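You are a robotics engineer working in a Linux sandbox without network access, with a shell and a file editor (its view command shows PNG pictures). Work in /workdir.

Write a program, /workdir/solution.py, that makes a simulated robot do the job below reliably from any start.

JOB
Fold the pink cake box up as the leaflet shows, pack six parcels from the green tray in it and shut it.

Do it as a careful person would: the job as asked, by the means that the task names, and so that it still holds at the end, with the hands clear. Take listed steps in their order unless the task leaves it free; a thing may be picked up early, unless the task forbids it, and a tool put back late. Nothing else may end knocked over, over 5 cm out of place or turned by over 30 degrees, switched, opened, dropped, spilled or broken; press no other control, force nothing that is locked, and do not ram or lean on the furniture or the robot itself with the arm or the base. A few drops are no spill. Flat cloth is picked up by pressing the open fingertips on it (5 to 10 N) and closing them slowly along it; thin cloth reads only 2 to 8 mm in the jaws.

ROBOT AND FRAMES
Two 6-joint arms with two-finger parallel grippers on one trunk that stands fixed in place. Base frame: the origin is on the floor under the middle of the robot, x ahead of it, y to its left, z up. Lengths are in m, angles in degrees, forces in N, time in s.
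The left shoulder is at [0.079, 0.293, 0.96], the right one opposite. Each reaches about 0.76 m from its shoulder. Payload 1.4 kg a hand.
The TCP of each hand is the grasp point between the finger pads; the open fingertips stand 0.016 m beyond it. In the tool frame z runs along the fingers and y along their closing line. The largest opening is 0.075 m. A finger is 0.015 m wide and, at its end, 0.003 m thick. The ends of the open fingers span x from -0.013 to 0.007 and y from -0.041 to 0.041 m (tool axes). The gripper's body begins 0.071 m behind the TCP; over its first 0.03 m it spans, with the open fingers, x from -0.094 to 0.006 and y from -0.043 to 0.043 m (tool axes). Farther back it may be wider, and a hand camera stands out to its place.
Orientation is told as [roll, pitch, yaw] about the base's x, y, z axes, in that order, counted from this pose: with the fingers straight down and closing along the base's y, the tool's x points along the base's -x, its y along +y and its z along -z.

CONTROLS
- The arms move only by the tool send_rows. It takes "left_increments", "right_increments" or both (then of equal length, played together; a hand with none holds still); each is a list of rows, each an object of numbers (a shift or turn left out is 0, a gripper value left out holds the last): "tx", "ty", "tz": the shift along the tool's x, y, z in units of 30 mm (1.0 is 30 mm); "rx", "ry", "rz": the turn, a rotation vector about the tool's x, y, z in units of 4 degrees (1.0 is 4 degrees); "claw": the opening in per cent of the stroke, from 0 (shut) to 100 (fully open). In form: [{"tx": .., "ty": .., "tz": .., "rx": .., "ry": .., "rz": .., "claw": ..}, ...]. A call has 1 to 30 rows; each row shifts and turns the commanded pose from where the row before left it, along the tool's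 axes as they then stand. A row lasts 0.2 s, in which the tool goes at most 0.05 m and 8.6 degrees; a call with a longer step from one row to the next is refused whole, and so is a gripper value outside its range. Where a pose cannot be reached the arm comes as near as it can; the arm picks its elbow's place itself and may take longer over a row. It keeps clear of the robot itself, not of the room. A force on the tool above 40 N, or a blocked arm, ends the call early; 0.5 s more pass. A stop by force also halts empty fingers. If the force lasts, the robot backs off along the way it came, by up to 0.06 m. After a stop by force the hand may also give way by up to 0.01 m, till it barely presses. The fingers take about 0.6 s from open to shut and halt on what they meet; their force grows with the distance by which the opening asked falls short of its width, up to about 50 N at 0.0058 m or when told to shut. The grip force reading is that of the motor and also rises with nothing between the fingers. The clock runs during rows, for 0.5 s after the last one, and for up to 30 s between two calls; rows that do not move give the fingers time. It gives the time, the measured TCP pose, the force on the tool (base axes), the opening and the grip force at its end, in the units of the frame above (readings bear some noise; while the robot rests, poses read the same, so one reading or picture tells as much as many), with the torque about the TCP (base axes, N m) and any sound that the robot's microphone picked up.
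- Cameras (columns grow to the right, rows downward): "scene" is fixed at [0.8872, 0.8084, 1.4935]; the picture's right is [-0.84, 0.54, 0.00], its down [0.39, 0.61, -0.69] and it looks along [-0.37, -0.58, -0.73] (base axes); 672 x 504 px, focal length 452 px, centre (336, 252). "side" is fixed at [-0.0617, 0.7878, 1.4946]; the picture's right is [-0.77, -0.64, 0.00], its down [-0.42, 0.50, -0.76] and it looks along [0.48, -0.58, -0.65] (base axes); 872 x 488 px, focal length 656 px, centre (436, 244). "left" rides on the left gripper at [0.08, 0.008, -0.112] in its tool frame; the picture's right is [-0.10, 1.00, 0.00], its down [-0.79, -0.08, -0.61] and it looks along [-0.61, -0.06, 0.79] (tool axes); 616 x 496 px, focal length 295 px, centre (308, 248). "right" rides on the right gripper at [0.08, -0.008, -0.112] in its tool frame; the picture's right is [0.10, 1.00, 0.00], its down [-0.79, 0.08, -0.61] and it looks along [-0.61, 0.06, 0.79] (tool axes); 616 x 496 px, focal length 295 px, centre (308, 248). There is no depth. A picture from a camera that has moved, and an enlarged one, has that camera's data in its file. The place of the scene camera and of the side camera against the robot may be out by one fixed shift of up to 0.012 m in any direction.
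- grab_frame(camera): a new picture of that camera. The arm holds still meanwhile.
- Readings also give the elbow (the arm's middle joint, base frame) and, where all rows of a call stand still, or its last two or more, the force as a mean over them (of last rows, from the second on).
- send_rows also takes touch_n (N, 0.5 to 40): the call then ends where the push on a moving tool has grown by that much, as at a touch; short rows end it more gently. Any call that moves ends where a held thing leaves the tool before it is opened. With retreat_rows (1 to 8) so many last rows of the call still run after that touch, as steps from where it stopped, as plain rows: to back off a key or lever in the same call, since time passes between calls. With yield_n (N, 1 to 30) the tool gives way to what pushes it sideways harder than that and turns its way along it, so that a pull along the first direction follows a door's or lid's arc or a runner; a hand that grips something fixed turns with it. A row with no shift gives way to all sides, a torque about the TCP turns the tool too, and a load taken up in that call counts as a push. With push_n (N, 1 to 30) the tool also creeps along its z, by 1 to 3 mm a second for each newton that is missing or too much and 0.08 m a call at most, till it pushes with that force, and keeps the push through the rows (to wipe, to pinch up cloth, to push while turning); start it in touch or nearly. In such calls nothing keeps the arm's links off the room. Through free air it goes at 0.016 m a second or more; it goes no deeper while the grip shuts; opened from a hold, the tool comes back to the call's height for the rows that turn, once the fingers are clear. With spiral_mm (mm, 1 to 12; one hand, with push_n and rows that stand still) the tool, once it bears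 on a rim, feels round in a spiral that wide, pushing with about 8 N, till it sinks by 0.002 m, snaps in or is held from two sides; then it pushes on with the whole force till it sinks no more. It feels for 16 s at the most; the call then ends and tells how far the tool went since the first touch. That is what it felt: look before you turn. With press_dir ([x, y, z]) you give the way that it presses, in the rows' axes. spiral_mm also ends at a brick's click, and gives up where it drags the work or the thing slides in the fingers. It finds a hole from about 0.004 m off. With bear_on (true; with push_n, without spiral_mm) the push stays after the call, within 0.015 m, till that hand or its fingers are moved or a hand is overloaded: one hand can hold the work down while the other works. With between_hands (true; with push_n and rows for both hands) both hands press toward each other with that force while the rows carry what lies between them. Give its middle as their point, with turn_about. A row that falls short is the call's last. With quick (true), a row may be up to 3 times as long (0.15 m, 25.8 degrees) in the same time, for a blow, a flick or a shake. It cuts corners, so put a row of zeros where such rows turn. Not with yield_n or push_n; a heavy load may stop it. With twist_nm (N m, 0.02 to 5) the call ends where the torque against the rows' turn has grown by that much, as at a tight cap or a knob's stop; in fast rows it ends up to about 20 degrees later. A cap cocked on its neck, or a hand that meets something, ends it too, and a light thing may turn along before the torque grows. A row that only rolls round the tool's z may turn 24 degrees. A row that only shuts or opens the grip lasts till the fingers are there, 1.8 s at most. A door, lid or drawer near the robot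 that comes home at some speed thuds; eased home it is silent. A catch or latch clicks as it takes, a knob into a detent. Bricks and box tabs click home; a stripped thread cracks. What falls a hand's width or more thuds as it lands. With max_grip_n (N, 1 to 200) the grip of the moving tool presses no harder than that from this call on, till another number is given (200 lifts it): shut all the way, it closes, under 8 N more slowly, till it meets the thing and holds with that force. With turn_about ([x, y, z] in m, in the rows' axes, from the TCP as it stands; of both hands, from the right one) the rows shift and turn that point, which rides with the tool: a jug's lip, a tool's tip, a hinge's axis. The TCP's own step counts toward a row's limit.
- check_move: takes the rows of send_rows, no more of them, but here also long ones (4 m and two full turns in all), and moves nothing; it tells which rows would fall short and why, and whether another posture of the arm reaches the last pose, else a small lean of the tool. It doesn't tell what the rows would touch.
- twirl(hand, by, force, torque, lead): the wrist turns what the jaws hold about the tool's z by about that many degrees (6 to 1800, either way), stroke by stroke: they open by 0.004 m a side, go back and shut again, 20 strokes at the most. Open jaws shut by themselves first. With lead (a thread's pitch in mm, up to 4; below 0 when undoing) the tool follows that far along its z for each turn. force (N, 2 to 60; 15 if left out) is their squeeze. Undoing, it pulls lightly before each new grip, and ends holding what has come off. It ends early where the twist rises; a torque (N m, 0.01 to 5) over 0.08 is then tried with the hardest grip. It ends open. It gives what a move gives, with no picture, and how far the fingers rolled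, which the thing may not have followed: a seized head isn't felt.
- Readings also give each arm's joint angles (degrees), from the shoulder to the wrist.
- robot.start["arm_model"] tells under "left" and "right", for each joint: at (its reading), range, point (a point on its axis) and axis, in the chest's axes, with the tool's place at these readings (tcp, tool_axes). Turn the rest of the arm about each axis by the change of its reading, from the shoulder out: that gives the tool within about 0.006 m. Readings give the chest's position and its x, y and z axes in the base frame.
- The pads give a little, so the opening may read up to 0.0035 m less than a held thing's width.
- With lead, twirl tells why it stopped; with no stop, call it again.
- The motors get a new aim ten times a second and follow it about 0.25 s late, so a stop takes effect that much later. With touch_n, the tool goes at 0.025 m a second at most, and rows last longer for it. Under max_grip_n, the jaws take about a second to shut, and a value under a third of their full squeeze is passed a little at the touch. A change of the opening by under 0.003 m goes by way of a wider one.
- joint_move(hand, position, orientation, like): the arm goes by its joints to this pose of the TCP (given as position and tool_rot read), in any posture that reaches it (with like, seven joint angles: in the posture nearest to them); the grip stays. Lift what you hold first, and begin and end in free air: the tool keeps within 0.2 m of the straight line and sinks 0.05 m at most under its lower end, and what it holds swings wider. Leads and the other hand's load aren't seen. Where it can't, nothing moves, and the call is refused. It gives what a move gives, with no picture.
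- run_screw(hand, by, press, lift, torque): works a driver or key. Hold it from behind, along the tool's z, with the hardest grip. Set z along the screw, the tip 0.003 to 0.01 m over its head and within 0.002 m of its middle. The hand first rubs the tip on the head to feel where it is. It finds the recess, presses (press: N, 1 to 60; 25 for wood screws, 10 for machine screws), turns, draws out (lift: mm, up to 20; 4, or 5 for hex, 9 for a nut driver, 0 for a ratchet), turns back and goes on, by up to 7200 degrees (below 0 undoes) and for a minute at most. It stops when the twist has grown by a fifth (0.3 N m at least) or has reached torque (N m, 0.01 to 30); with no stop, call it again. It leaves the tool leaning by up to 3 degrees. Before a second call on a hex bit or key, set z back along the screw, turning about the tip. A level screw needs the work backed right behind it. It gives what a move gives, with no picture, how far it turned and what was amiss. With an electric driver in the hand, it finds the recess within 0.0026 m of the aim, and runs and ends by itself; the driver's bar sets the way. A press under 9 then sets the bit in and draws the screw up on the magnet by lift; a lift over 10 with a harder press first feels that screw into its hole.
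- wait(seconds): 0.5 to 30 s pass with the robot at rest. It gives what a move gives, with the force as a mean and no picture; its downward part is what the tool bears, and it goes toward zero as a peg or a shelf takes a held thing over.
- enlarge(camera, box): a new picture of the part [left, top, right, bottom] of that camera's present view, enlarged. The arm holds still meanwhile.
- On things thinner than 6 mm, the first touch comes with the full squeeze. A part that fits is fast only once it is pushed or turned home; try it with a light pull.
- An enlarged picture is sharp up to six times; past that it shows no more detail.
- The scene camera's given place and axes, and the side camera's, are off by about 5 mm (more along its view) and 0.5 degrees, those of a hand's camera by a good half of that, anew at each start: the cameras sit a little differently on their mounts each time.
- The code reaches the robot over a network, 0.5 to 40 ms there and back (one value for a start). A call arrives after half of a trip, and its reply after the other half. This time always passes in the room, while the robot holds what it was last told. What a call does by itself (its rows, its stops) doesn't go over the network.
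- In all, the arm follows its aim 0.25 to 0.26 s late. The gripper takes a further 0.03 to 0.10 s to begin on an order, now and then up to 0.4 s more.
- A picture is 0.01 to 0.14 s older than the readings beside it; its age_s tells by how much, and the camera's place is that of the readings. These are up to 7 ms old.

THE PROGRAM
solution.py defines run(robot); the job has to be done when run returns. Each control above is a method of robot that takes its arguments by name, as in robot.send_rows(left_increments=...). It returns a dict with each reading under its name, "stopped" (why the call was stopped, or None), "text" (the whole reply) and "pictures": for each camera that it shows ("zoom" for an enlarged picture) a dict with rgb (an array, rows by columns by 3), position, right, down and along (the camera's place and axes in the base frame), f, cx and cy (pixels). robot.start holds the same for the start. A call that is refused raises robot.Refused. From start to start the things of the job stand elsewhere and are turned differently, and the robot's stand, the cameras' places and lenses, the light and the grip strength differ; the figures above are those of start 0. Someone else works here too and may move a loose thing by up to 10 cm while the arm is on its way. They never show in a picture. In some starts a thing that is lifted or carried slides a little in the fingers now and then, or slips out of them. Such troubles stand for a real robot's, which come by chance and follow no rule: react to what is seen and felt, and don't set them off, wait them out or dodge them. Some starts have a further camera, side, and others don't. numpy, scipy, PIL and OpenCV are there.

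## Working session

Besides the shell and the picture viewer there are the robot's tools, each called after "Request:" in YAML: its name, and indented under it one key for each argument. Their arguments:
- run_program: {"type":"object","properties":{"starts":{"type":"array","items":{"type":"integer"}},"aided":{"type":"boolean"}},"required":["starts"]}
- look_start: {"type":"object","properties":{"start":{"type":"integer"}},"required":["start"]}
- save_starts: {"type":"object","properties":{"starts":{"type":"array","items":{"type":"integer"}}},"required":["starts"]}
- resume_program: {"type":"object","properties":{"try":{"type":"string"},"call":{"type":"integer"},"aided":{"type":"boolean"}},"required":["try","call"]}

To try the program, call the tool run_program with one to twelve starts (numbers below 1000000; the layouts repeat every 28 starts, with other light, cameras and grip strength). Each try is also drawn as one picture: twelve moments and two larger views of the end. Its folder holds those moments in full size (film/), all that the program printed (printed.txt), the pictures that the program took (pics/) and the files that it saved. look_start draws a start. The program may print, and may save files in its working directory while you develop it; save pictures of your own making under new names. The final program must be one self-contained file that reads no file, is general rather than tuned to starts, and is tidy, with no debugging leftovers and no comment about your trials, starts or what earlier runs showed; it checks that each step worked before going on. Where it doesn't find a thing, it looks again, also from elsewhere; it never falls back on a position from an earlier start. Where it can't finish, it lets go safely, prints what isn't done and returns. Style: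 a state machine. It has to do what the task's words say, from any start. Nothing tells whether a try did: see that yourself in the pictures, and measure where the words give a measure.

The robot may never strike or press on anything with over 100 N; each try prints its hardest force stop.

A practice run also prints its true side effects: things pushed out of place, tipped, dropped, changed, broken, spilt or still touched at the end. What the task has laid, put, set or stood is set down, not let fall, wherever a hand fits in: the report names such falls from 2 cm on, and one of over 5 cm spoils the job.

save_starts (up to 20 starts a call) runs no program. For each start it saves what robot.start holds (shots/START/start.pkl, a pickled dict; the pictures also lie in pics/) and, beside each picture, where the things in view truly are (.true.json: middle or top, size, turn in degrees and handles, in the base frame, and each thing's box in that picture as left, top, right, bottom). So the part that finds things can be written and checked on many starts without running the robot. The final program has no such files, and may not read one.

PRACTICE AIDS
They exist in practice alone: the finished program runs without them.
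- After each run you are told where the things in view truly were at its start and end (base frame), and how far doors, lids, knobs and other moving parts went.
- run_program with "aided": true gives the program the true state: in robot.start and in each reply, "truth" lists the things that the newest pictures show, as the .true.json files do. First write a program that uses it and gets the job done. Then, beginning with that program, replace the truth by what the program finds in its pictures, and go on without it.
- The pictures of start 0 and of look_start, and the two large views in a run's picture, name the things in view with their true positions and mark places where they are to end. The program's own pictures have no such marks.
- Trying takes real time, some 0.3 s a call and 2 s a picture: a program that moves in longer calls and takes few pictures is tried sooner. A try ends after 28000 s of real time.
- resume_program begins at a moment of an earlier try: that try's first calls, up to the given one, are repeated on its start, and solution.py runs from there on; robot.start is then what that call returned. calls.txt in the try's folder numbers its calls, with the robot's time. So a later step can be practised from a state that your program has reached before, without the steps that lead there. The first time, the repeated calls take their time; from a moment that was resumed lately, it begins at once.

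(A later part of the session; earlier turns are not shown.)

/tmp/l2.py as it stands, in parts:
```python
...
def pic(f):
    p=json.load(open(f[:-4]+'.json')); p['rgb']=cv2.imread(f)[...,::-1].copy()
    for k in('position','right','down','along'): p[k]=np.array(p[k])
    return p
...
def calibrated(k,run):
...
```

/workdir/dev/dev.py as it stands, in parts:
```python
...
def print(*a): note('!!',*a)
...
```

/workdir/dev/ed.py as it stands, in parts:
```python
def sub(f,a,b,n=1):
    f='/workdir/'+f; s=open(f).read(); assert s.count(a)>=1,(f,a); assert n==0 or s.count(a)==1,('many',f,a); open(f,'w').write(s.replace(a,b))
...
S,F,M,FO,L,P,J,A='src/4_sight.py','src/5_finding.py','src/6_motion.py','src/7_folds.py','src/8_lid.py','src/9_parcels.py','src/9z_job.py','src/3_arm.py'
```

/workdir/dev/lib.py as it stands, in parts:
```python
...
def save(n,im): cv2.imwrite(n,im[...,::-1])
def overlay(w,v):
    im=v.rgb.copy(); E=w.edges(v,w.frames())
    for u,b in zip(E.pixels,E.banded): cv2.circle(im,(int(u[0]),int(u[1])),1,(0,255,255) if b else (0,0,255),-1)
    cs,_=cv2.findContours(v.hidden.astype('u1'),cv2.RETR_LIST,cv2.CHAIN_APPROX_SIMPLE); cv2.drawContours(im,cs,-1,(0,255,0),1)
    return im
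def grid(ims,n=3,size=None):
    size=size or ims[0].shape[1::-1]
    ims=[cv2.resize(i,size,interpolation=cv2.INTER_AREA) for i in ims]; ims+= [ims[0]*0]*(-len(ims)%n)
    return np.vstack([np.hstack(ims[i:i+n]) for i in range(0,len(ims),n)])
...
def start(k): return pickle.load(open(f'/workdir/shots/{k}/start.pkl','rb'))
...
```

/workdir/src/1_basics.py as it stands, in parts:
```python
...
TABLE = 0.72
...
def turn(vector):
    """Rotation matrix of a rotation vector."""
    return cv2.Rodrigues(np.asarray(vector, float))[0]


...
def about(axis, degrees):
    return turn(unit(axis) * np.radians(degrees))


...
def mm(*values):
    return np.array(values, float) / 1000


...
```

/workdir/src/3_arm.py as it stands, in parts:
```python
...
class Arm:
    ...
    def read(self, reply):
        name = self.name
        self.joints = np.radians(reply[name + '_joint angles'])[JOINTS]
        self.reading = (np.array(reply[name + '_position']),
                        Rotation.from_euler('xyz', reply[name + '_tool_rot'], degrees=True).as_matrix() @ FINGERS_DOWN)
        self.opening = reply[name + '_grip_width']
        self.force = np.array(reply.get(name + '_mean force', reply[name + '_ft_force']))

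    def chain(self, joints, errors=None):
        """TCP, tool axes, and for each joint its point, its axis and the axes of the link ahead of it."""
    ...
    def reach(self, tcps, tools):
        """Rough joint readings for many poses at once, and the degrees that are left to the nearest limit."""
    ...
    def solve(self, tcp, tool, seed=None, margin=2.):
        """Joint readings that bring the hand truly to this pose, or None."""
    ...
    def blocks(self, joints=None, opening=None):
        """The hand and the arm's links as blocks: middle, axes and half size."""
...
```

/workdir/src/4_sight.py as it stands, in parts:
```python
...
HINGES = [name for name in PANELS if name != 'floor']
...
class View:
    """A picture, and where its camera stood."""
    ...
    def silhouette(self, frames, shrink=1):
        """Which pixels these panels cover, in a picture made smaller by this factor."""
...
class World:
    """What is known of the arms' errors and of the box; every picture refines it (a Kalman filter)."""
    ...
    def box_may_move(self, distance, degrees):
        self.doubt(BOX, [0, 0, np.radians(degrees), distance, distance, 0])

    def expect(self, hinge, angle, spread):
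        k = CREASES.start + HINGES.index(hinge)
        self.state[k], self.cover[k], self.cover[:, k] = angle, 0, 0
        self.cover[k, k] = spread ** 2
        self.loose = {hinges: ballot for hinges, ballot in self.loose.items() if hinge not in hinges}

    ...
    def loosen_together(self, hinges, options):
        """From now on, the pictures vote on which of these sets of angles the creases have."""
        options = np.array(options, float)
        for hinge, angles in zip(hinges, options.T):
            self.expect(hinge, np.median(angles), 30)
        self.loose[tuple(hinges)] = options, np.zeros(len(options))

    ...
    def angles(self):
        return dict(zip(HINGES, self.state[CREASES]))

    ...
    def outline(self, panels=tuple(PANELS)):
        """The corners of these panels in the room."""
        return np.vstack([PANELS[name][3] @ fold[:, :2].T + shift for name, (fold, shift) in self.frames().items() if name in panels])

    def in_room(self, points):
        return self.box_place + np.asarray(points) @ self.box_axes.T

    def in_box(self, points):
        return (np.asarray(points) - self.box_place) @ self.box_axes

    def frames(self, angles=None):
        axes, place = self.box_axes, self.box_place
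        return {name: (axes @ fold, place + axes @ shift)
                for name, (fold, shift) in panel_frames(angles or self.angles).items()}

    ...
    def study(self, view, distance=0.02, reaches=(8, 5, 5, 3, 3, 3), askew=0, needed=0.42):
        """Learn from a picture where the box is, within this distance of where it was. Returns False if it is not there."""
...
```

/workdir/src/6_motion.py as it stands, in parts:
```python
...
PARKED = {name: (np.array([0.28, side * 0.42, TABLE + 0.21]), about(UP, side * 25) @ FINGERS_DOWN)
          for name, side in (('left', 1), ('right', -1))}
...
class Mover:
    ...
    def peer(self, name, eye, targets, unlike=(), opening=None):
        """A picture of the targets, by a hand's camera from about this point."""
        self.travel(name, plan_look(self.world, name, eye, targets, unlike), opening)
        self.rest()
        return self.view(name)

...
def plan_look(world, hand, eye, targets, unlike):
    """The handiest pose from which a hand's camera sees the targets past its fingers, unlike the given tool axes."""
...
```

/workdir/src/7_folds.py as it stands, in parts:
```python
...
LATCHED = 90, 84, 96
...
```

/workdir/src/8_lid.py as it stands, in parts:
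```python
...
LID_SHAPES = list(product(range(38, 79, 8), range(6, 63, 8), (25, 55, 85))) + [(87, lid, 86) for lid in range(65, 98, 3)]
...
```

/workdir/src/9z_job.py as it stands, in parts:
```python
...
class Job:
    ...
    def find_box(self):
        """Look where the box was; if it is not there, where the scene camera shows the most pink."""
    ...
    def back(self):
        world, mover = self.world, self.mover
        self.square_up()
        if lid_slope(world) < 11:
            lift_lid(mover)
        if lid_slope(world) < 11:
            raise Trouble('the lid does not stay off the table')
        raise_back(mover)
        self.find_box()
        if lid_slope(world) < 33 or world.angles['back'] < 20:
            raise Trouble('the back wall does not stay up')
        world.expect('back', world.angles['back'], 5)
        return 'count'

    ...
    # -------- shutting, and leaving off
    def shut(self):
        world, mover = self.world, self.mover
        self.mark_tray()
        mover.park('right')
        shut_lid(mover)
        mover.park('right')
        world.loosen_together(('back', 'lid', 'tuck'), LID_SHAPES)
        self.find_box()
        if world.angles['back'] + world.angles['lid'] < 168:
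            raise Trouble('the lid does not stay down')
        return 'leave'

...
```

```bash
cd /workdir; cat dev/lib.py; cat /tmp/l2.py; cat dev/dry.py
```

```text
## Context 9 (06:55)
Design: canonical fold pose; LEFT arm always places parcels, right only relays to table in front of the box; hover look before every op; summed angle profiles (hand + scene zoom).
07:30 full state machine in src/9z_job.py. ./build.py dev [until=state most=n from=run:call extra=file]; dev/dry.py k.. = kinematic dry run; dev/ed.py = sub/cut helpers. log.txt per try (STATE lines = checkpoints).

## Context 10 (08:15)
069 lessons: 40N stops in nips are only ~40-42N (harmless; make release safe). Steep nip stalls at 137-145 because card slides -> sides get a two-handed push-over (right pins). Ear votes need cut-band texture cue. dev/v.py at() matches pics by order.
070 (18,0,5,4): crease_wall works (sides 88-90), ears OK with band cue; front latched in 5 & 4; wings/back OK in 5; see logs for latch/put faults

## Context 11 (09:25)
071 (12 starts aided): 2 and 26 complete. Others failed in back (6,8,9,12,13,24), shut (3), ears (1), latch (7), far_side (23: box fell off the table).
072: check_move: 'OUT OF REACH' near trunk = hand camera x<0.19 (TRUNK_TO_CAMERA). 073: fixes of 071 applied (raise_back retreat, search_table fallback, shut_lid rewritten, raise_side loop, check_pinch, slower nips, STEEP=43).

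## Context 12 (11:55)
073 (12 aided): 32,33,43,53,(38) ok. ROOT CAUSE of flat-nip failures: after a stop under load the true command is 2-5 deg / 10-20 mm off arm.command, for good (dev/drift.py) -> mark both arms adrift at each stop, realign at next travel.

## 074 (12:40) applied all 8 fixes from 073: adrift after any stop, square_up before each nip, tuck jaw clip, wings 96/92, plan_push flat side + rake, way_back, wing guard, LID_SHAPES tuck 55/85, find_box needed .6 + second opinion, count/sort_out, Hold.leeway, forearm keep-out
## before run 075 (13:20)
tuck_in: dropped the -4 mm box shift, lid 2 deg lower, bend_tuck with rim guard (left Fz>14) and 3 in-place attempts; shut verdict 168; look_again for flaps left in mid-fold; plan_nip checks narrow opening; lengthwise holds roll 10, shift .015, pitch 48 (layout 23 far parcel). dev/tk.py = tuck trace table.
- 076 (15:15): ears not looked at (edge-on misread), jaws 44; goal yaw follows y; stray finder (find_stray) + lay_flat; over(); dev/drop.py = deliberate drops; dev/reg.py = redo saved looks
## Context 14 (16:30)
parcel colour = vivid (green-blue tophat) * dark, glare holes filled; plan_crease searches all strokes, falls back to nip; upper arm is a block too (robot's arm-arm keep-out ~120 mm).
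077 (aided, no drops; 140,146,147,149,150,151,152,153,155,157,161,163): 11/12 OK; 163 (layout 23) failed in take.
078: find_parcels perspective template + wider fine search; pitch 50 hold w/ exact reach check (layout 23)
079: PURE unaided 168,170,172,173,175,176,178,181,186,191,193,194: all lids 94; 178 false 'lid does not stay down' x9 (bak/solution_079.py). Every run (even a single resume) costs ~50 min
import glob,pickle,sys,time
for _f in sorted(glob.glob('/workdir/src/*.py')): exec(compile(open(_f).read(),_f,'exec'))
np.set_printoptions(suppress=True,linewidth=200,precision=2)
def save(n,im): cv2.imwrite(n,im[...,::-1])
def overlay(w,v):
    im=v.rgb.copy(); E=w.edges(v,w.frames())
    for u,b in zip(E.pixels,E.banded): cv2.circle(im,(int(u[0]),int(u[1])),1,(0,255,255) if b else (0,0,255),-1)
    cs,_=cv2.findContours(v.hidden.astype('u1'),cv2.RETR_LIST,cv2.CHAIN_APPROX_SIMPLE); cv2.drawContours(im,cs,-1,(0,255,0),1)
    return im
def grid(ims,n=3,size=None):
    size=size or ims[0].shape[1::-1]
    ims=[cv2.resize(i,size,interpolation=cv2.INTER_AREA) for i in ims]; ims+= [ims[0]*0]*(-len(ims)%n)
    return np.vstack([np.hstack(ims[i:i+n]) for i in range(0,len(ims),n)])
class Fake:
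    def __init__(s,start): s.start=start
def load(run,tag):
    d=pickle.loads(pickle.load(open(glob.glob(f'/workdir/runs/{run}*/checks.pkl')[0],'rb'))[tag])
    w=World(d['start']); w.state[:]=d['state']; w.cover=d['cover']; w.blocks=d.get('blocks',{}); m=Mover(Fake(d['start']),w); m.aims=d['aims']; m.trims=d['trims']; m.reply=d['reply']
    for h,a in w.arms.items(): a.read(d['reply']); a.command=d['cmd'][h]
    return m,w
def looks(run):
    start,L=pickle.load(open(glob.glob(f'/workdir/runs/{run}*/looks.pkl')[0],'rb'))
    return start,L
def at_look(start,l):
    w=World(start); w.state[:]=l['state']; w.cover=l['cover'].astype('f8')
    for h,a in w.arms.items(): a.read(l['reply'])
    return w,View(w,l['cam'],l['pic'])
SHORT={'near':'left side','far':'right side','near wing':'left lid wing','far wing':'right lid wing','rim':'wall top','inner':'inner wall','front':'front wall','back':'back wall','near front ear':'left front ear','far front ear':'right front ear','near back ear':'left back ear','far back ear':'right back ear','lid':'box lid','tuck':'tuck'}
def tnow(l,part):
    r=[t['now'] for t in l['truth'] or [] if t['name'].endswith(SHORT.get(part,part)) and 'now' in t]
    return r[0] if r else None
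import json
def start(k): return pickle.load(open(f'/workdir/shots/{k}/start.pkl','rb'))
def truth(k):
    T=[]
    for f in sorted(glob.glob(f'/workdir/shots/{k}/pics/*.true.json')):
        d=json.load(open(f))
        for t in (d if isinstance(d,list) else d.get('things')):
            if not any(t['name']==u['name'] and t.get('centre')==u.get('centre') for u in T): T.append(t)
    return T
def thing(k,name): return [t for t in truth(k) if t['name']==name]
exec(open('/workdir/dev/lib.py').read())
import os
def pic(f):
    p=json.load(open(f[:-4]+'.json')); p['rgb']=cv2.imread(f)[...,::-1].copy()
    for k in('position','right','down','along'): p[k]=np.array(p[k])
    return p
def put_arm(arm,p,opening):
    place,axes=camera_pose(p); tool=axes@arm.camera[1].T; tcp=place-tool@arm.camera[0]
    j=arm.reach(tcp,tool)[0]
    for _ in range(50):
        P,A,pts,ax,_=arm.chain(j); miss=np.r_[tcp-P,.2*turn_vector(tool@A.T)]
        S=np.vstack([cross(ax,P-pts).T,.2*ax.T]); j=j+np.linalg.solve(S.T@S+1e-7*np.eye(6),S.T@miss)
    arm.joints,arm.reading,arm.opening=j,(tcp,tool),opening
def park(w,h):
    a=w.arms[h]; a.joints=a.solve(*PARKED[h]); a.reading=a.chain(a.joints)[:2]
def calibrated(k,run):
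    st=start(k); w=World(st); fs=sorted(glob.glob(run+'/pics/*.png'),key=lambda f:int(f.split('/')[-1].split('_')[0])); fs=[f for f in fs if '/000_' not in f]
    views={c:View(w,c,p) for c,p in st['pictures'].items()}; own=[views[c] for c in('scene','left','right')]
    place,yaw,_=find_blank(own); w.box_lie=*place[:2],yaw; w.box_may_move(.015,4); w.study(views['scene'],0,WIDE_REACHES)
    for h,ff in (('left',fs[:4]),('right',fs[4:8])):
        park(w,OTHER[h]); good=0
        for f in ff:
            put_arm(w.arms[h],pic(f),STROKE); v=View(w,h,pic(f))
            if good<2: w.fit_fingertips(v)
            good+=w.study(v,0,WIDE_REACHES,max(7-4*good,0))
    park(w,'right'); return w,fs
if __name__=='__main__':
    run='/workdir/runs/079_start178'; w,fs=calibrated(178,run); print(w.box_lie)
    w.box_lie=w.box_lie-[.439,.249,8]+[.399,.233,-10]
    for h in HINGES: w.expect(h,{'near wing':94,'far wing':94,'rim':LATCHED[1],'inner':LATCHED[2]}.get(h,90),2)
    w.box_may_move(.002,.5)
    w.loosen_together(('back','lid','tuck'),LID_SHAPES); ims=[]
    for n,f in (('left','956_left'),('scene','957_zoom')):
        p=pic(run+'/pics/'+f+'.png')
        if n=='left': put_arm(w.arms[n],p,0.)
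        v=View(w,n,p); print(w.study(v,.12,needed=.6) if n=='left' else w.study(v,0),w.box_lie,{k:round(a) for k,a in w.angles.items()})
        o,vo=w.loose[('back','lid','tuck')]; print(dict(zip(o[-11:,1],vo[-11:].round()))); ims.append(overlay(w,v))
    save('/tmp/a.png',grid(ims,2,(616,496)))
"""kinematic dry run: dry.py starts..."""
import os,sys; os.environ['OMP_NUM_THREADS']=os.environ['OPENBLAS_NUM_THREADS']='1'
exec(open('/workdir/dev/lib.py').read()); cv2.setNumThreads(1)
import traceback
class Refused(Exception): pass
class Mock:
    Refused=Refused
    def __init__(s,k):
        s.start=start(k); s.w=World(s.start); s.A=s.w.arms; s.t=0; s.n=0; s.pics=0; s.open={h:.075 for h in s.A}; s.job=None; s.low=[]
    def reply(s,**x):
        r=dict(stopped=None,text='',time=s.t,**x); s.n+=1
        for h,a in s.A.items():
            p,R=a.chain(a.joints)[:2]; j=np.zeros(7); j[JOINTS]=np.degrees(a.joints)
            grip=s.job.state in('take','put') and s.open[h]<.001
            r.update({h+'_position':p,h+'_tool_rot':Rotation.from_matrix(R@FINGERS_DOWN).as_euler('xyz',degrees=True),h+'_joint angles':j,h+'_grip_width':.035 if grip else max(s.open[h],.002*(s.job.state not in('take','put'))),h+'_ft_force':[0,0,0],h+'_finger_force':20*grip})
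        return r
    def send_rows(s,**a):
        n=0
        for h,arm in s.A.items():
            for row in a.get(h+'_increments',[]):
                if 'claw' in row: s.open[h]=row['claw']*.00075
            if h+'_increments' in a: n=len(a[h+'_increments']); arm.joints=s.job.mover.aims[h].copy()
        assert 0<n<=30; s.t+=.2*n+.5
        return s.reply(**({'heard':'click'} if sys._getframe(4).f_code.co_name=='press_rim' else {}))
    def wait(s,seconds): s.t+=seconds; return s.reply()
    def joint_move(s,**a): return s.reply()
    def grab_frame(s,camera): s.pics+=1; return dict(pictures={camera:s.start['pictures'][camera]})
    def enlarge(s,camera,box): s.pics+=1; return dict(pictures={'zoom':s.start['pictures'][camera]})
def dry(k):
    global find_parcels,find_tray,print,parcel_near
    out=[]; print=lambda *a:out.append(' '.join(map(str,a))); R=Mock(k); job=R.job=Job(R); w=job.world
    A={h:0 for h in HINGES}; tray=thing(k,'green tray'); P=[Parcel(np.array(t['centre']),t['yaw']) for t in thing(k,'parcel')]
    def study(w,v,*a,**kw):
        for hs,(ang,votes) in list(w.loose.items()):
            if votes.any(): continue
            h=hs[0]
            if 'ear' in h: A[h]=-8 if ang[-1,0]<30 else 89
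            elif h=='inner': A[h]=14
            elif hs==('front',): A[h]=42
            elif h=='front': A.update(front=90,rim=84,inner=96)
            elif h=='back' and ang[0,0]>30: A.update(back=88,lid=94)
            elif h=='back': A[h]=20 if ang[0,0]<5 else 41; A['lid']=4
            else: A[h]=22 if A[h]<8 else 52 if A[h]<36 else 90
            for h in hs: w.expect(h,A[h],2)
            w.loose[hs]=ang,votes+1
        return True
    World.study=study; World.fit_fingertips=lambda *a:2; World.__doc__=''
    find_parcels=lambda v,m,r:[(p.place,p.yaw,1.2) for p in ([job.spot(i) for i in job.packed]+P)[:6]]
    parcel_near=lambda v,place,d:min(P+[job.goal_for(Hold('right',0,0,False))],key=lambda p:np.linalg.norm(p.place-place))._replace(place=place) if 0 else PN[0]
    PN=[None]; tp=globals().setdefault('_tp',take_parcel)
    def take(m,p,h): PN[0]=p; out.append(h.hand[0]+'%d'%h.pitch+'s'*(h.shift>0)+'L'*h.lengthwise); return tp(m,p,h)
    globals()['take_parcel']=take
    job.see_tray=job.mark_tray; t0=time.time()
    try:
        while job.state!='done' and sum(job.setbacks.values())<4:
            s0=job.state; job.step()
            if s0 in('survey','near_side','far_side'): out.append(str((w.box_lie*[1e3,1e3,1]).round().astype(int)))
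    except Exception: out.append(traceback.format_exc()[-700:])
    return '%d: %s | %s t=%.0f calls %d pics %d cpu %.0f'%(k,' '.join(out),job.state,R.t,R.n,R.pics,time.time()-t0)
if __name__=='__main__':
    from multiprocessing import Pool
    with Pool(2) as p:
        for r in p.imap(dry,[int(a) for a in sys.argv[1:]]): sys.stdout.write(r+'\n'); sys.stdout.flush()
```

```bash
cd /workdir; time python3 /tmp/l2.py; ls runs/079_start178/pics | tail -40; cat runs/079_start178/printed.txt
```

```text
[0.45 0.24 7.44]
True [  0.41   0.23 -10.05] {'front': 90, 'rim': 84, 'inner': 96, 'back': 88, 'lid': 93, 'tuck': 86, 'far': 93, 'far front ear': 90, 'far back ear': 90, 'far wing': 94, 'near': 91, 'near front ear': 90, 'near back ear': 90, 'near wing': 94}
{np.float64(65.0): np.float64(-46.0), np.float64(68.0): np.float64(-32.0), np.float64(71.0): np.float64(-25.0), np.float64(74.0): np.float64(-19.0), np.float64(77.0): np.float64(-19.0), np.float64(80.0): np.float64(-26.0), np.float64(83.0): np.float64(-25.0), np.float64(86.0): np.float64(-11.0), np.float64(89.0): np.float64(-1.0), np.float64(92.0): np.float64(0.0), np.float64(95.0): np.float64(-19.0)}
True [  0.41   0.23 -10.21] {'front': 90, 'rim': 84, 'inner': 96, 'back': 88, 'lid': 93, 'tuck': 86, 'far': 93, 'far front ear': 90, 'far back ear': 90, 'far wing': 94, 'near': 91, 'near front ear': 90, 'near back ear': 90, 'near wing': 94}
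{np.float64(65.0): np.float64(-57.0), np.float64(68.0): np.float64(-38.0), np.float64(71.0): np.float64(-27.0), np.float64(74.0): np.float64(-17.0), np.float64(77.0): np.float64(-15.0), np.float64(80.0): np.float64(-20.0), np.float64(83.0): np.float64(-16.0), np.float64(86.0): np.float64(-4.0), np.float64(89.0): np.float64(-1.0), np.float64(92.0): np.float64(0.0), np.float64(95.0): np.float64(-31.0)}
900_left.json
900_left.png
910_left.json
910_left.png
919_left.json
919_left.png
923_right.json
923_right.png
928_right.json
928_right.png
933_right.json
933_right.png
956_left.json
956_left.png
957_zoom.json
957_zoom.png
960_left.json
960_left.png
961_zoom.json
961_zoom.png
970_left.json
970_left.png
971_zoom.json
971_zoom.png
974_left.json
974_left.png
975_zoom.json
975_zoom.png
983_left.json
983_left.png
984_zoom.json
984_zoom.png
987_left.json
987_left.png
988_zoom.json
988_zoom.png
996_left.json
996_left.png
997_zoom.json
997_zoom.png
Trying to fold the side walls: the box is not where it was
Trying to fold the side walls: the far wall is lower than it seemed
Trying to fold the front wall: the front does not stay up
Trying to shut the lid: the lid does not stay down
Trying to shut the lid: the lid does not stay down
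Trying to shut the lid: the lid does not stay down
Trying to shut the lid: the lid does not stay down
Trying to shut the lid: the lid does not stay down
Trying to shut the lid: the lid does not stay down
Trying to shut the lid: the lid does not stay down
Trying to shut the lid: the lid does not stay down
Trying to shut the lid: the lid does not stay down
Not done: shut the lid
real	0m2.649s
user	0m4.072s
sys	0m0.112s
```

View /tmp/a.png

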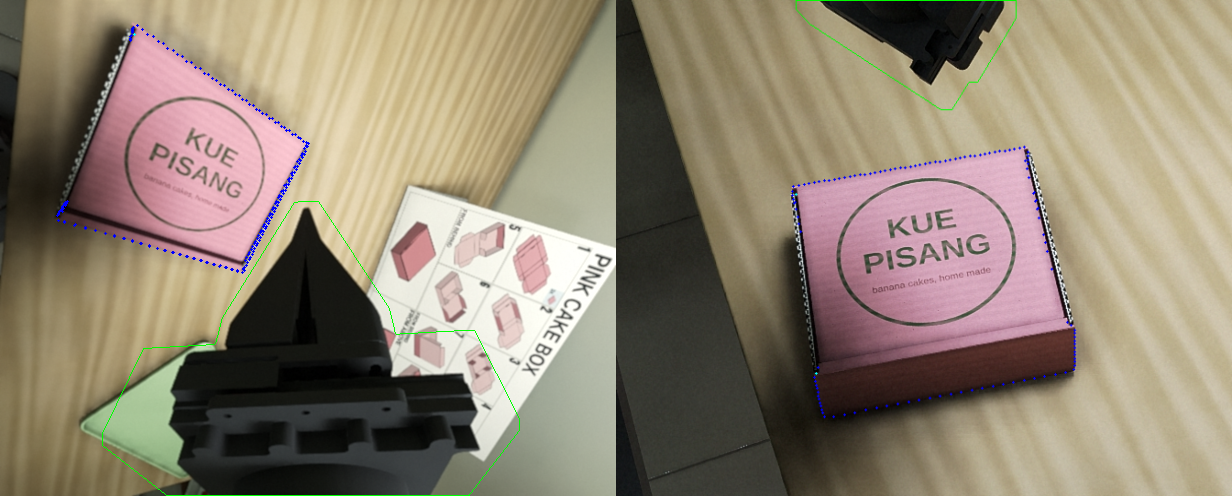

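```bash
cd /workdir; cat > /tmp/f1.py <<'EOF'
exec(open('/workdir/dev/lib.py').read())
st=start(0)
for eye in (mm(-50,250,260),mm(-40,260,230),mm(-30,280,220)):
  print(eye)
  for lie in ([.4,.22,-8],[.39,.2,-14],[.42,.26,-10],[.46,.245,-15],[.46,.28,-20],[.38,.3,0],[.45,.17,5]):
    w=World(st); w.box_lie=lie
    for h in HINGES: w.expect(h,{'near wing':94,'far wing':94,'rim':LATCHED[1],'inner':LATCHED[2]}.get(h,90),2)
    a=w.arms['right']; a.joints=a.solve(*PARKED['right']); a.reading=a.chain(a.joints)[:2]
    leaning=about([0,1,0],27); w.blocks['beyond']=np.array([.61,0,TABLE])+leaning@[.3,0,0],leaning,np.array([.3,1,.5])
    try: tcp,tool=plan_look(w,'left',w.in_room(eye),w.outline(),())
    except Trouble as e: print(lie,e); continue
    arm=w.arms['left']; place=tcp+tool@arm.camera[0]; seen=(w.outline()-place)@(tool@arm.camera[1])
    across,down=np.abs(seen[:,0])/seen[:,2],seen[:,1]/seen[:,2]
    share=np.mean((across<1)&(down>-.8)&(down<np.minimum(.02+1.1*across,.58)))
    e=w.in_box(place); el=np.degrees(np.arctan2(e[2]-.05,np.hypot(e[0],e[1]+.08)))
    print(lie,'eye',(e*1e3).round(),'elev',el.round(),'share',share.round(2),'tcp z',(tcp[2]-TABLE).round(3),'slack',arm.reach(tcp,tool)[1].round(),'lean',np.degrees(np.arccos(-tool[2,2])).round(),'across',across.max().round(2),'down',down.min().round(2),down.max().round(2))
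EOF
python3 /tmp/f1.py
```

```text
[-0.05  0.25  0.26]
[0.4, 0.22, -8] eye [-50. 250. 260.] elev 32.0 share 1.0 tcp z 0.162 slack 47.0 lean 15.0 across 0.92 down -0.31 0.33
[0.39, 0.2, -14] eye [-50. 250. 260.] elev 32.0 share 1.0 tcp z 0.173 slack 35.0 lean 15.0 across 0.89 down -0.58 0.15
[0.42, 0.26, -10] eye [-50. 250. 260.] elev 32.0 share 1.0 tcp z 0.162 slack 43.0 lean 15.0 across 0.98 down -0.33 0.33
[0.46, 0.245, -15] eye [-50. 250. 260.] elev 32.0 share 1.0 tcp z 0.173 slack 22.0 lean 15.0 across 0.91 down -0.59 0.15
[0.46, 0.28, -20] eye [-50. 250. 260.] elev 32.0 share 1.0 tcp z 0.196 slack 24.0 lean 30.0 across 0.97 down -0.6 0.04
[0.38, 0.3, 0] eye [-50. 250. 260.] elev 32.0 share 1.0 tcp z 0.175 slack 29.0 lean 15.0 across 0.92 down -0.69 0.1
[0.45, 0.17, 5] eye [-50. 250. 260.] elev 32.0 share 1.0 tcp z 0.175 slack 34.0 lean 15.0 across 0.8 down -0.63 0.11
[-0.04  0.26  0.23]
[0.4, 0.22, -8] eye [-40. 260. 230.] elev 28.0 share 1.0 tcp z 0.143 slack 40.0 lean 15.0 across 0.83 down -0.44 0.23
[0.39, 0.2, -14] eye [-40. 260. 230.] elev 28.0 share 1.0 tcp z 0.143 slack 39.0 lean 15.0 across 0.99 down -0.5 0.22
[0.42, 0.26, -10] eye [-40. 260. 230.] elev 28.0 share 1.0 tcp z 0.143 slack 34.0 lean 15.0 across 0.88 down -0.46 0.23
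[0.46, 0.245, -15] eye [-40. 260. 230.] elev 28.0 share 0.96 tcp z 0.143 slack 25.0 lean 15.0 across 1.02 down -0.52 0.22
[0.46, 0.28, -20] eye [-40. 260. 230.] elev 28.0 share 0.89 tcp z 0.14 slack 23.0 lean 15.0 across 0.75 down -0.29 0.28
[0.38, 0.3, 0] eye [-40. 260. 230.] elev 28.0 share 1.0 tcp z 0.139 slack 20.0 lean 15.0 across 0.78 down -0.56 0.19
[0.45, 0.17, 5] eye [-40. 260. 230.] elev 28.0 share 1.0 tcp z 0.145 slack 39.0 lean 15.0 across 0.9 down -0.56 0.18
[-0.03  0.28  0.22]
[0.4, 0.22, -8] eye [-30. 280. 220.] elev 25.0 share 1.0 tcp z 0.133 slack 40.0 lean 15.0 across 0.89 down -0.36 0.27
[0.39, 0.2, -14] eye [-30. 280. 220.] elev 25.0 share 0.98 tcp z 0.133 slack 23.0 lean 15.0 across 0.8 down -0.48 0.21
[0.42, 0.26, -10] eye [-30. 280. 220.] elev 25.0 share 1.0 tcp z 0.133 slack 33.0 lean 15.0 across 0.94 down -0.39 0.27
[0.46, 0.245, -15] eye [-30. 280. 220.] elev 25.0 share 1.0 tcp z 0.156 slack 25.0 lean 30.0 across 0.97 down -0.33 0.21
[0.46, 0.28, -20] eye [-57. 250. 220.] elev 27.0 share 1.0 tcp z 0.156 slack 23.0 lean 30.0 across 0.94 down -0.47 0.16
[0.38, 0.3, 0] eye [-30. 280. 220.] elev 25.0 share 1.0 tcp z 0.163 slack 28.0 lean 30.0 across 0.92 down -0.56 0.02
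[0.45, 0.17, 5] eye [-30. 280. 220.] elev 25.0 share 1.0 tcp z 0.135 slack 39.0 lean 15.0 across 0.96 down -0.5 0.21
```

```bash
cd /workdir; cat > /tmp/e1.py <<'EOF'
exec(open('/workdir/dev/ed.py').read())
sub(J,'''    def shut(self):
        world, mover = self.world, self.mover
''','''    def shut(self):
        """From above, a lid that is a little ajar looks shut; from behind and lower down it shows against the table."""
        world, mover = self.world, self.mover
''')
sub(J,'''        self.find_box()
        if world.angles['back'] + world.angles['lid'] < 168:
''','''        self.find_box()
        if world.angles['back'] + world.angles['lid'] > 140:
            world.study(mover.peer('left', world.in_room(mm(-50, 250, 260)), world.outline()))
        if world.angles['back'] + world.angles['lid'] < 168:
''')
EOF
cat dev/ed.py; python3 /tmp/e1.py; diff src/9z_job.py bak/src_079/9z_job.py
cat > /tmp/f2.py <<'EOF'
exec(open('/tmp/l2.py').read().split("if __name__")[0])
rng=np.random.default_rng(0)
run='/workdir/runs/079_start178'; w0,fs=calibrated(178,run); base=pic(run+'/pics/956_left.png')
S0,C0=w0.state.copy(),w0.cover.copy()
def boxed(w,lid,lie):
    w.box_lie=lie
    for h in HINGES: w.expect(h,{'near wing':94,'far wing':94,'rim':LATCHED[1],'inner':LATCHED[2],'back':87.6,'lid':lid,'tuck':86}.get(h,90),2)
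def shot(w,eye,lid,lie):
    arm=w.arms['left']; pose=plan_look(w,'left',w.in_room(eye),w.outline(),()); j=arm.solve(*pose); arm.joints=j; arm.reading=arm.chain(j)[:2]; arm.opening=0.
    tcp,tool=arm.reading; ax=tool@arm.camera[1]; p=dict(base,position=tcp+tool@arm.camera[0],right=ax[:,0],down=ax[:,1],along=ax[:,2])
    v=View(w,'left',p); v.axes=turn(rng.normal(0,np.radians(.5),3))@v.axes; v.place=v.place+rng.normal(0,.0015,3)
    keep=w.state.copy(),w.cover.copy(),dict(w.loose); boxed(w,lid,lie); F=w.frames()
    H,W=v.hidden.shape; im=np.zeros((H,W,3))+[196,176,122]; Z=np.full((H,W),9.)
    px=np.stack(np.meshgrid(np.arange(W)+.5,np.arange(H)+.5),-1); rays=np.concatenate([(px-v.centre)/v.f,np.ones((H,W,1))],-1)@v.axes.T
    for n,(f,s) in F.items():
        m=v.silhouette({n:(f,s)})>0; z=((s-v.place)@f[:,2])/(rays@f[:,2]); m&=z<Z; Z[m]=z[m]; u=abs(f[2,2]); im[m]=u*np.array([226,140,166])+(1-u)*np.array([115,58,52])
    w.state[:],w.cover,w.loose=keep
    p['rgb']=np.clip(cv2.GaussianBlur(im,(0,0),.8)+rng.normal(0,2,im.shape),0,255).astype('u1'); return View(w,'left',p)
ims=[]
for lid,wrong in ((94,None),(94,75),(86,None),(78,None),(78,92),(72,92),(66,None)):
    w=w0; w.state[:]=S0; w.cover=C0.copy(); w.loose={}; lie=np.array([.41,.23,-10]); boxed(w,60,lie+[.004,-.005,1]); w.box_may_move(.002,.5)
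    w.loosen_together(('back','lid','tuck'),LID_SHAPES)
    a=w.study(shot(w,mm(-80,40,370),lid,lie),.12,needed=.6); first=w.angles['back']+w.angles['lid']
    if wrong:
        o,vo=w.loose[('back','lid','tuck')]; vo=vo.copy(); vo[-11:]=-.3*np.abs(o[-11:,1]-wrong)*4; w.loose[('back','lid','tuck')]=o,vo; w.expect('lid',wrong,4)
    v=shot(w,mm(-50,250,260),lid,lie); b=w.study(v); ims.append(overlay(w,v))
    print('true',lid+87.6,'first',a,round(first),'forced',wrong,'second',b,round(w.angles['back']+w.angles['lid']),w.loose[('back','lid','tuck')][1][-11:].round())
save('/tmp/a.png',grid(ims[:6],3,(462,372)))
EOF
python3 /tmp/f2.py
```

```text
def sub(f,a,b,n=1):
    f='/workdir/'+f; s=open(f).read(); assert s.count(a)>=1,(f,a); assert n==0 or s.count(a)==1,('many',f,a); open(f,'w').write(s.replace(a,b))
def cut(f,a,b,new):
    f='/workdir/'+f; s=open(f).read(); i=s.index(a); j=s.index(b,i) if b else len(s); open(f,'w').write(s[:i]+new+s[j:])
def add(f,new): open('/workdir/'+f,'a').write(new)
S,F,M,FO,L,P,J,A='src/4_sight.py','src/5_finding.py','src/6_motion.py','src/7_folds.py','src/8_lid.py','src/9_parcels.py','src/9z_job.py','src/3_arm.py'
366d365
<         """From above, a lid that is a little ajar looks shut; from behind and lower down it shows against the table."""
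374,375d372
<         if world.angles['back'] + world.angles['lid'] > 140:
<             world.study(mover.peer('left', world.in_room(mm(-50, 250, 260)), world.outline()))
true 181.6 first True 177 forced None second True 177 [-205. -191. -145. -120.  -98.  -80.  -63.  -45.  -27.    0.  -19.]Traceback (most recent call last):
  File "/tmp/f2.py", line 27, in <module>
    print('true',lid+87.6,'first',a,round(first),'forced',wrong,'second',b,round(w.angles['back']+w.angles['lid']),w.loose[('back','lid','tuck')][1][-11:].round())
                                                                                                                   ~~~~~~~^^^^^^^^^^^^^^^^^^^^^^^
KeyError: ('back', 'lid', 'tuck')
```

```bash
cd /workdir; sed -i "s/w.loose\[('back','lid','tuck')\]=o,vo; w.expect('lid',wrong,4)/w.expect('lid',wrong,4); w.loose[('back','lid','tuck')]=o,vo/" /tmp/f2.py; python3 /tmp/f2.py
```

```text
true 181.6 first True 177 forced None second True 177 [-205. -191. -145. -120.  -98.  -80.  -63.  -45.  -27.    0.  -19.]
true 181.6 first True 177 forced 75 second True 177 [-166. -135. -113.  -86.  -69.  -51.  -34.  -20.   -1.    0.   -1.]
true 173.6 first True 173 forced None second True 174 [-190. -169. -133. -110.  -85.  -71.  -51.    0.  -23.  -35.  -62.]
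true 165.6 first True 164 forced None second True 166 [-145. -112. -101.  -76.  -54.    0.  -17.  -61.  -90.  -90.  -87.]
true 165.6 first True 167 forced 92 second True 168 [-110.  -89.  -65.  -47.  -27.    0.   -6.  -40.  -51.  -42.  -45.]
true 159.6 first True 161 forced 92 second True 159 [ -71.  -44.    0.  -22.  -33.  -49.  -62.  -87. -107. -104. -107.]
true 153.6 first True 156 forced None second True 153 [ -76.    0.  -34.  -32.  -46.  -73.  -95. -128. -161. -156. -154.]
```

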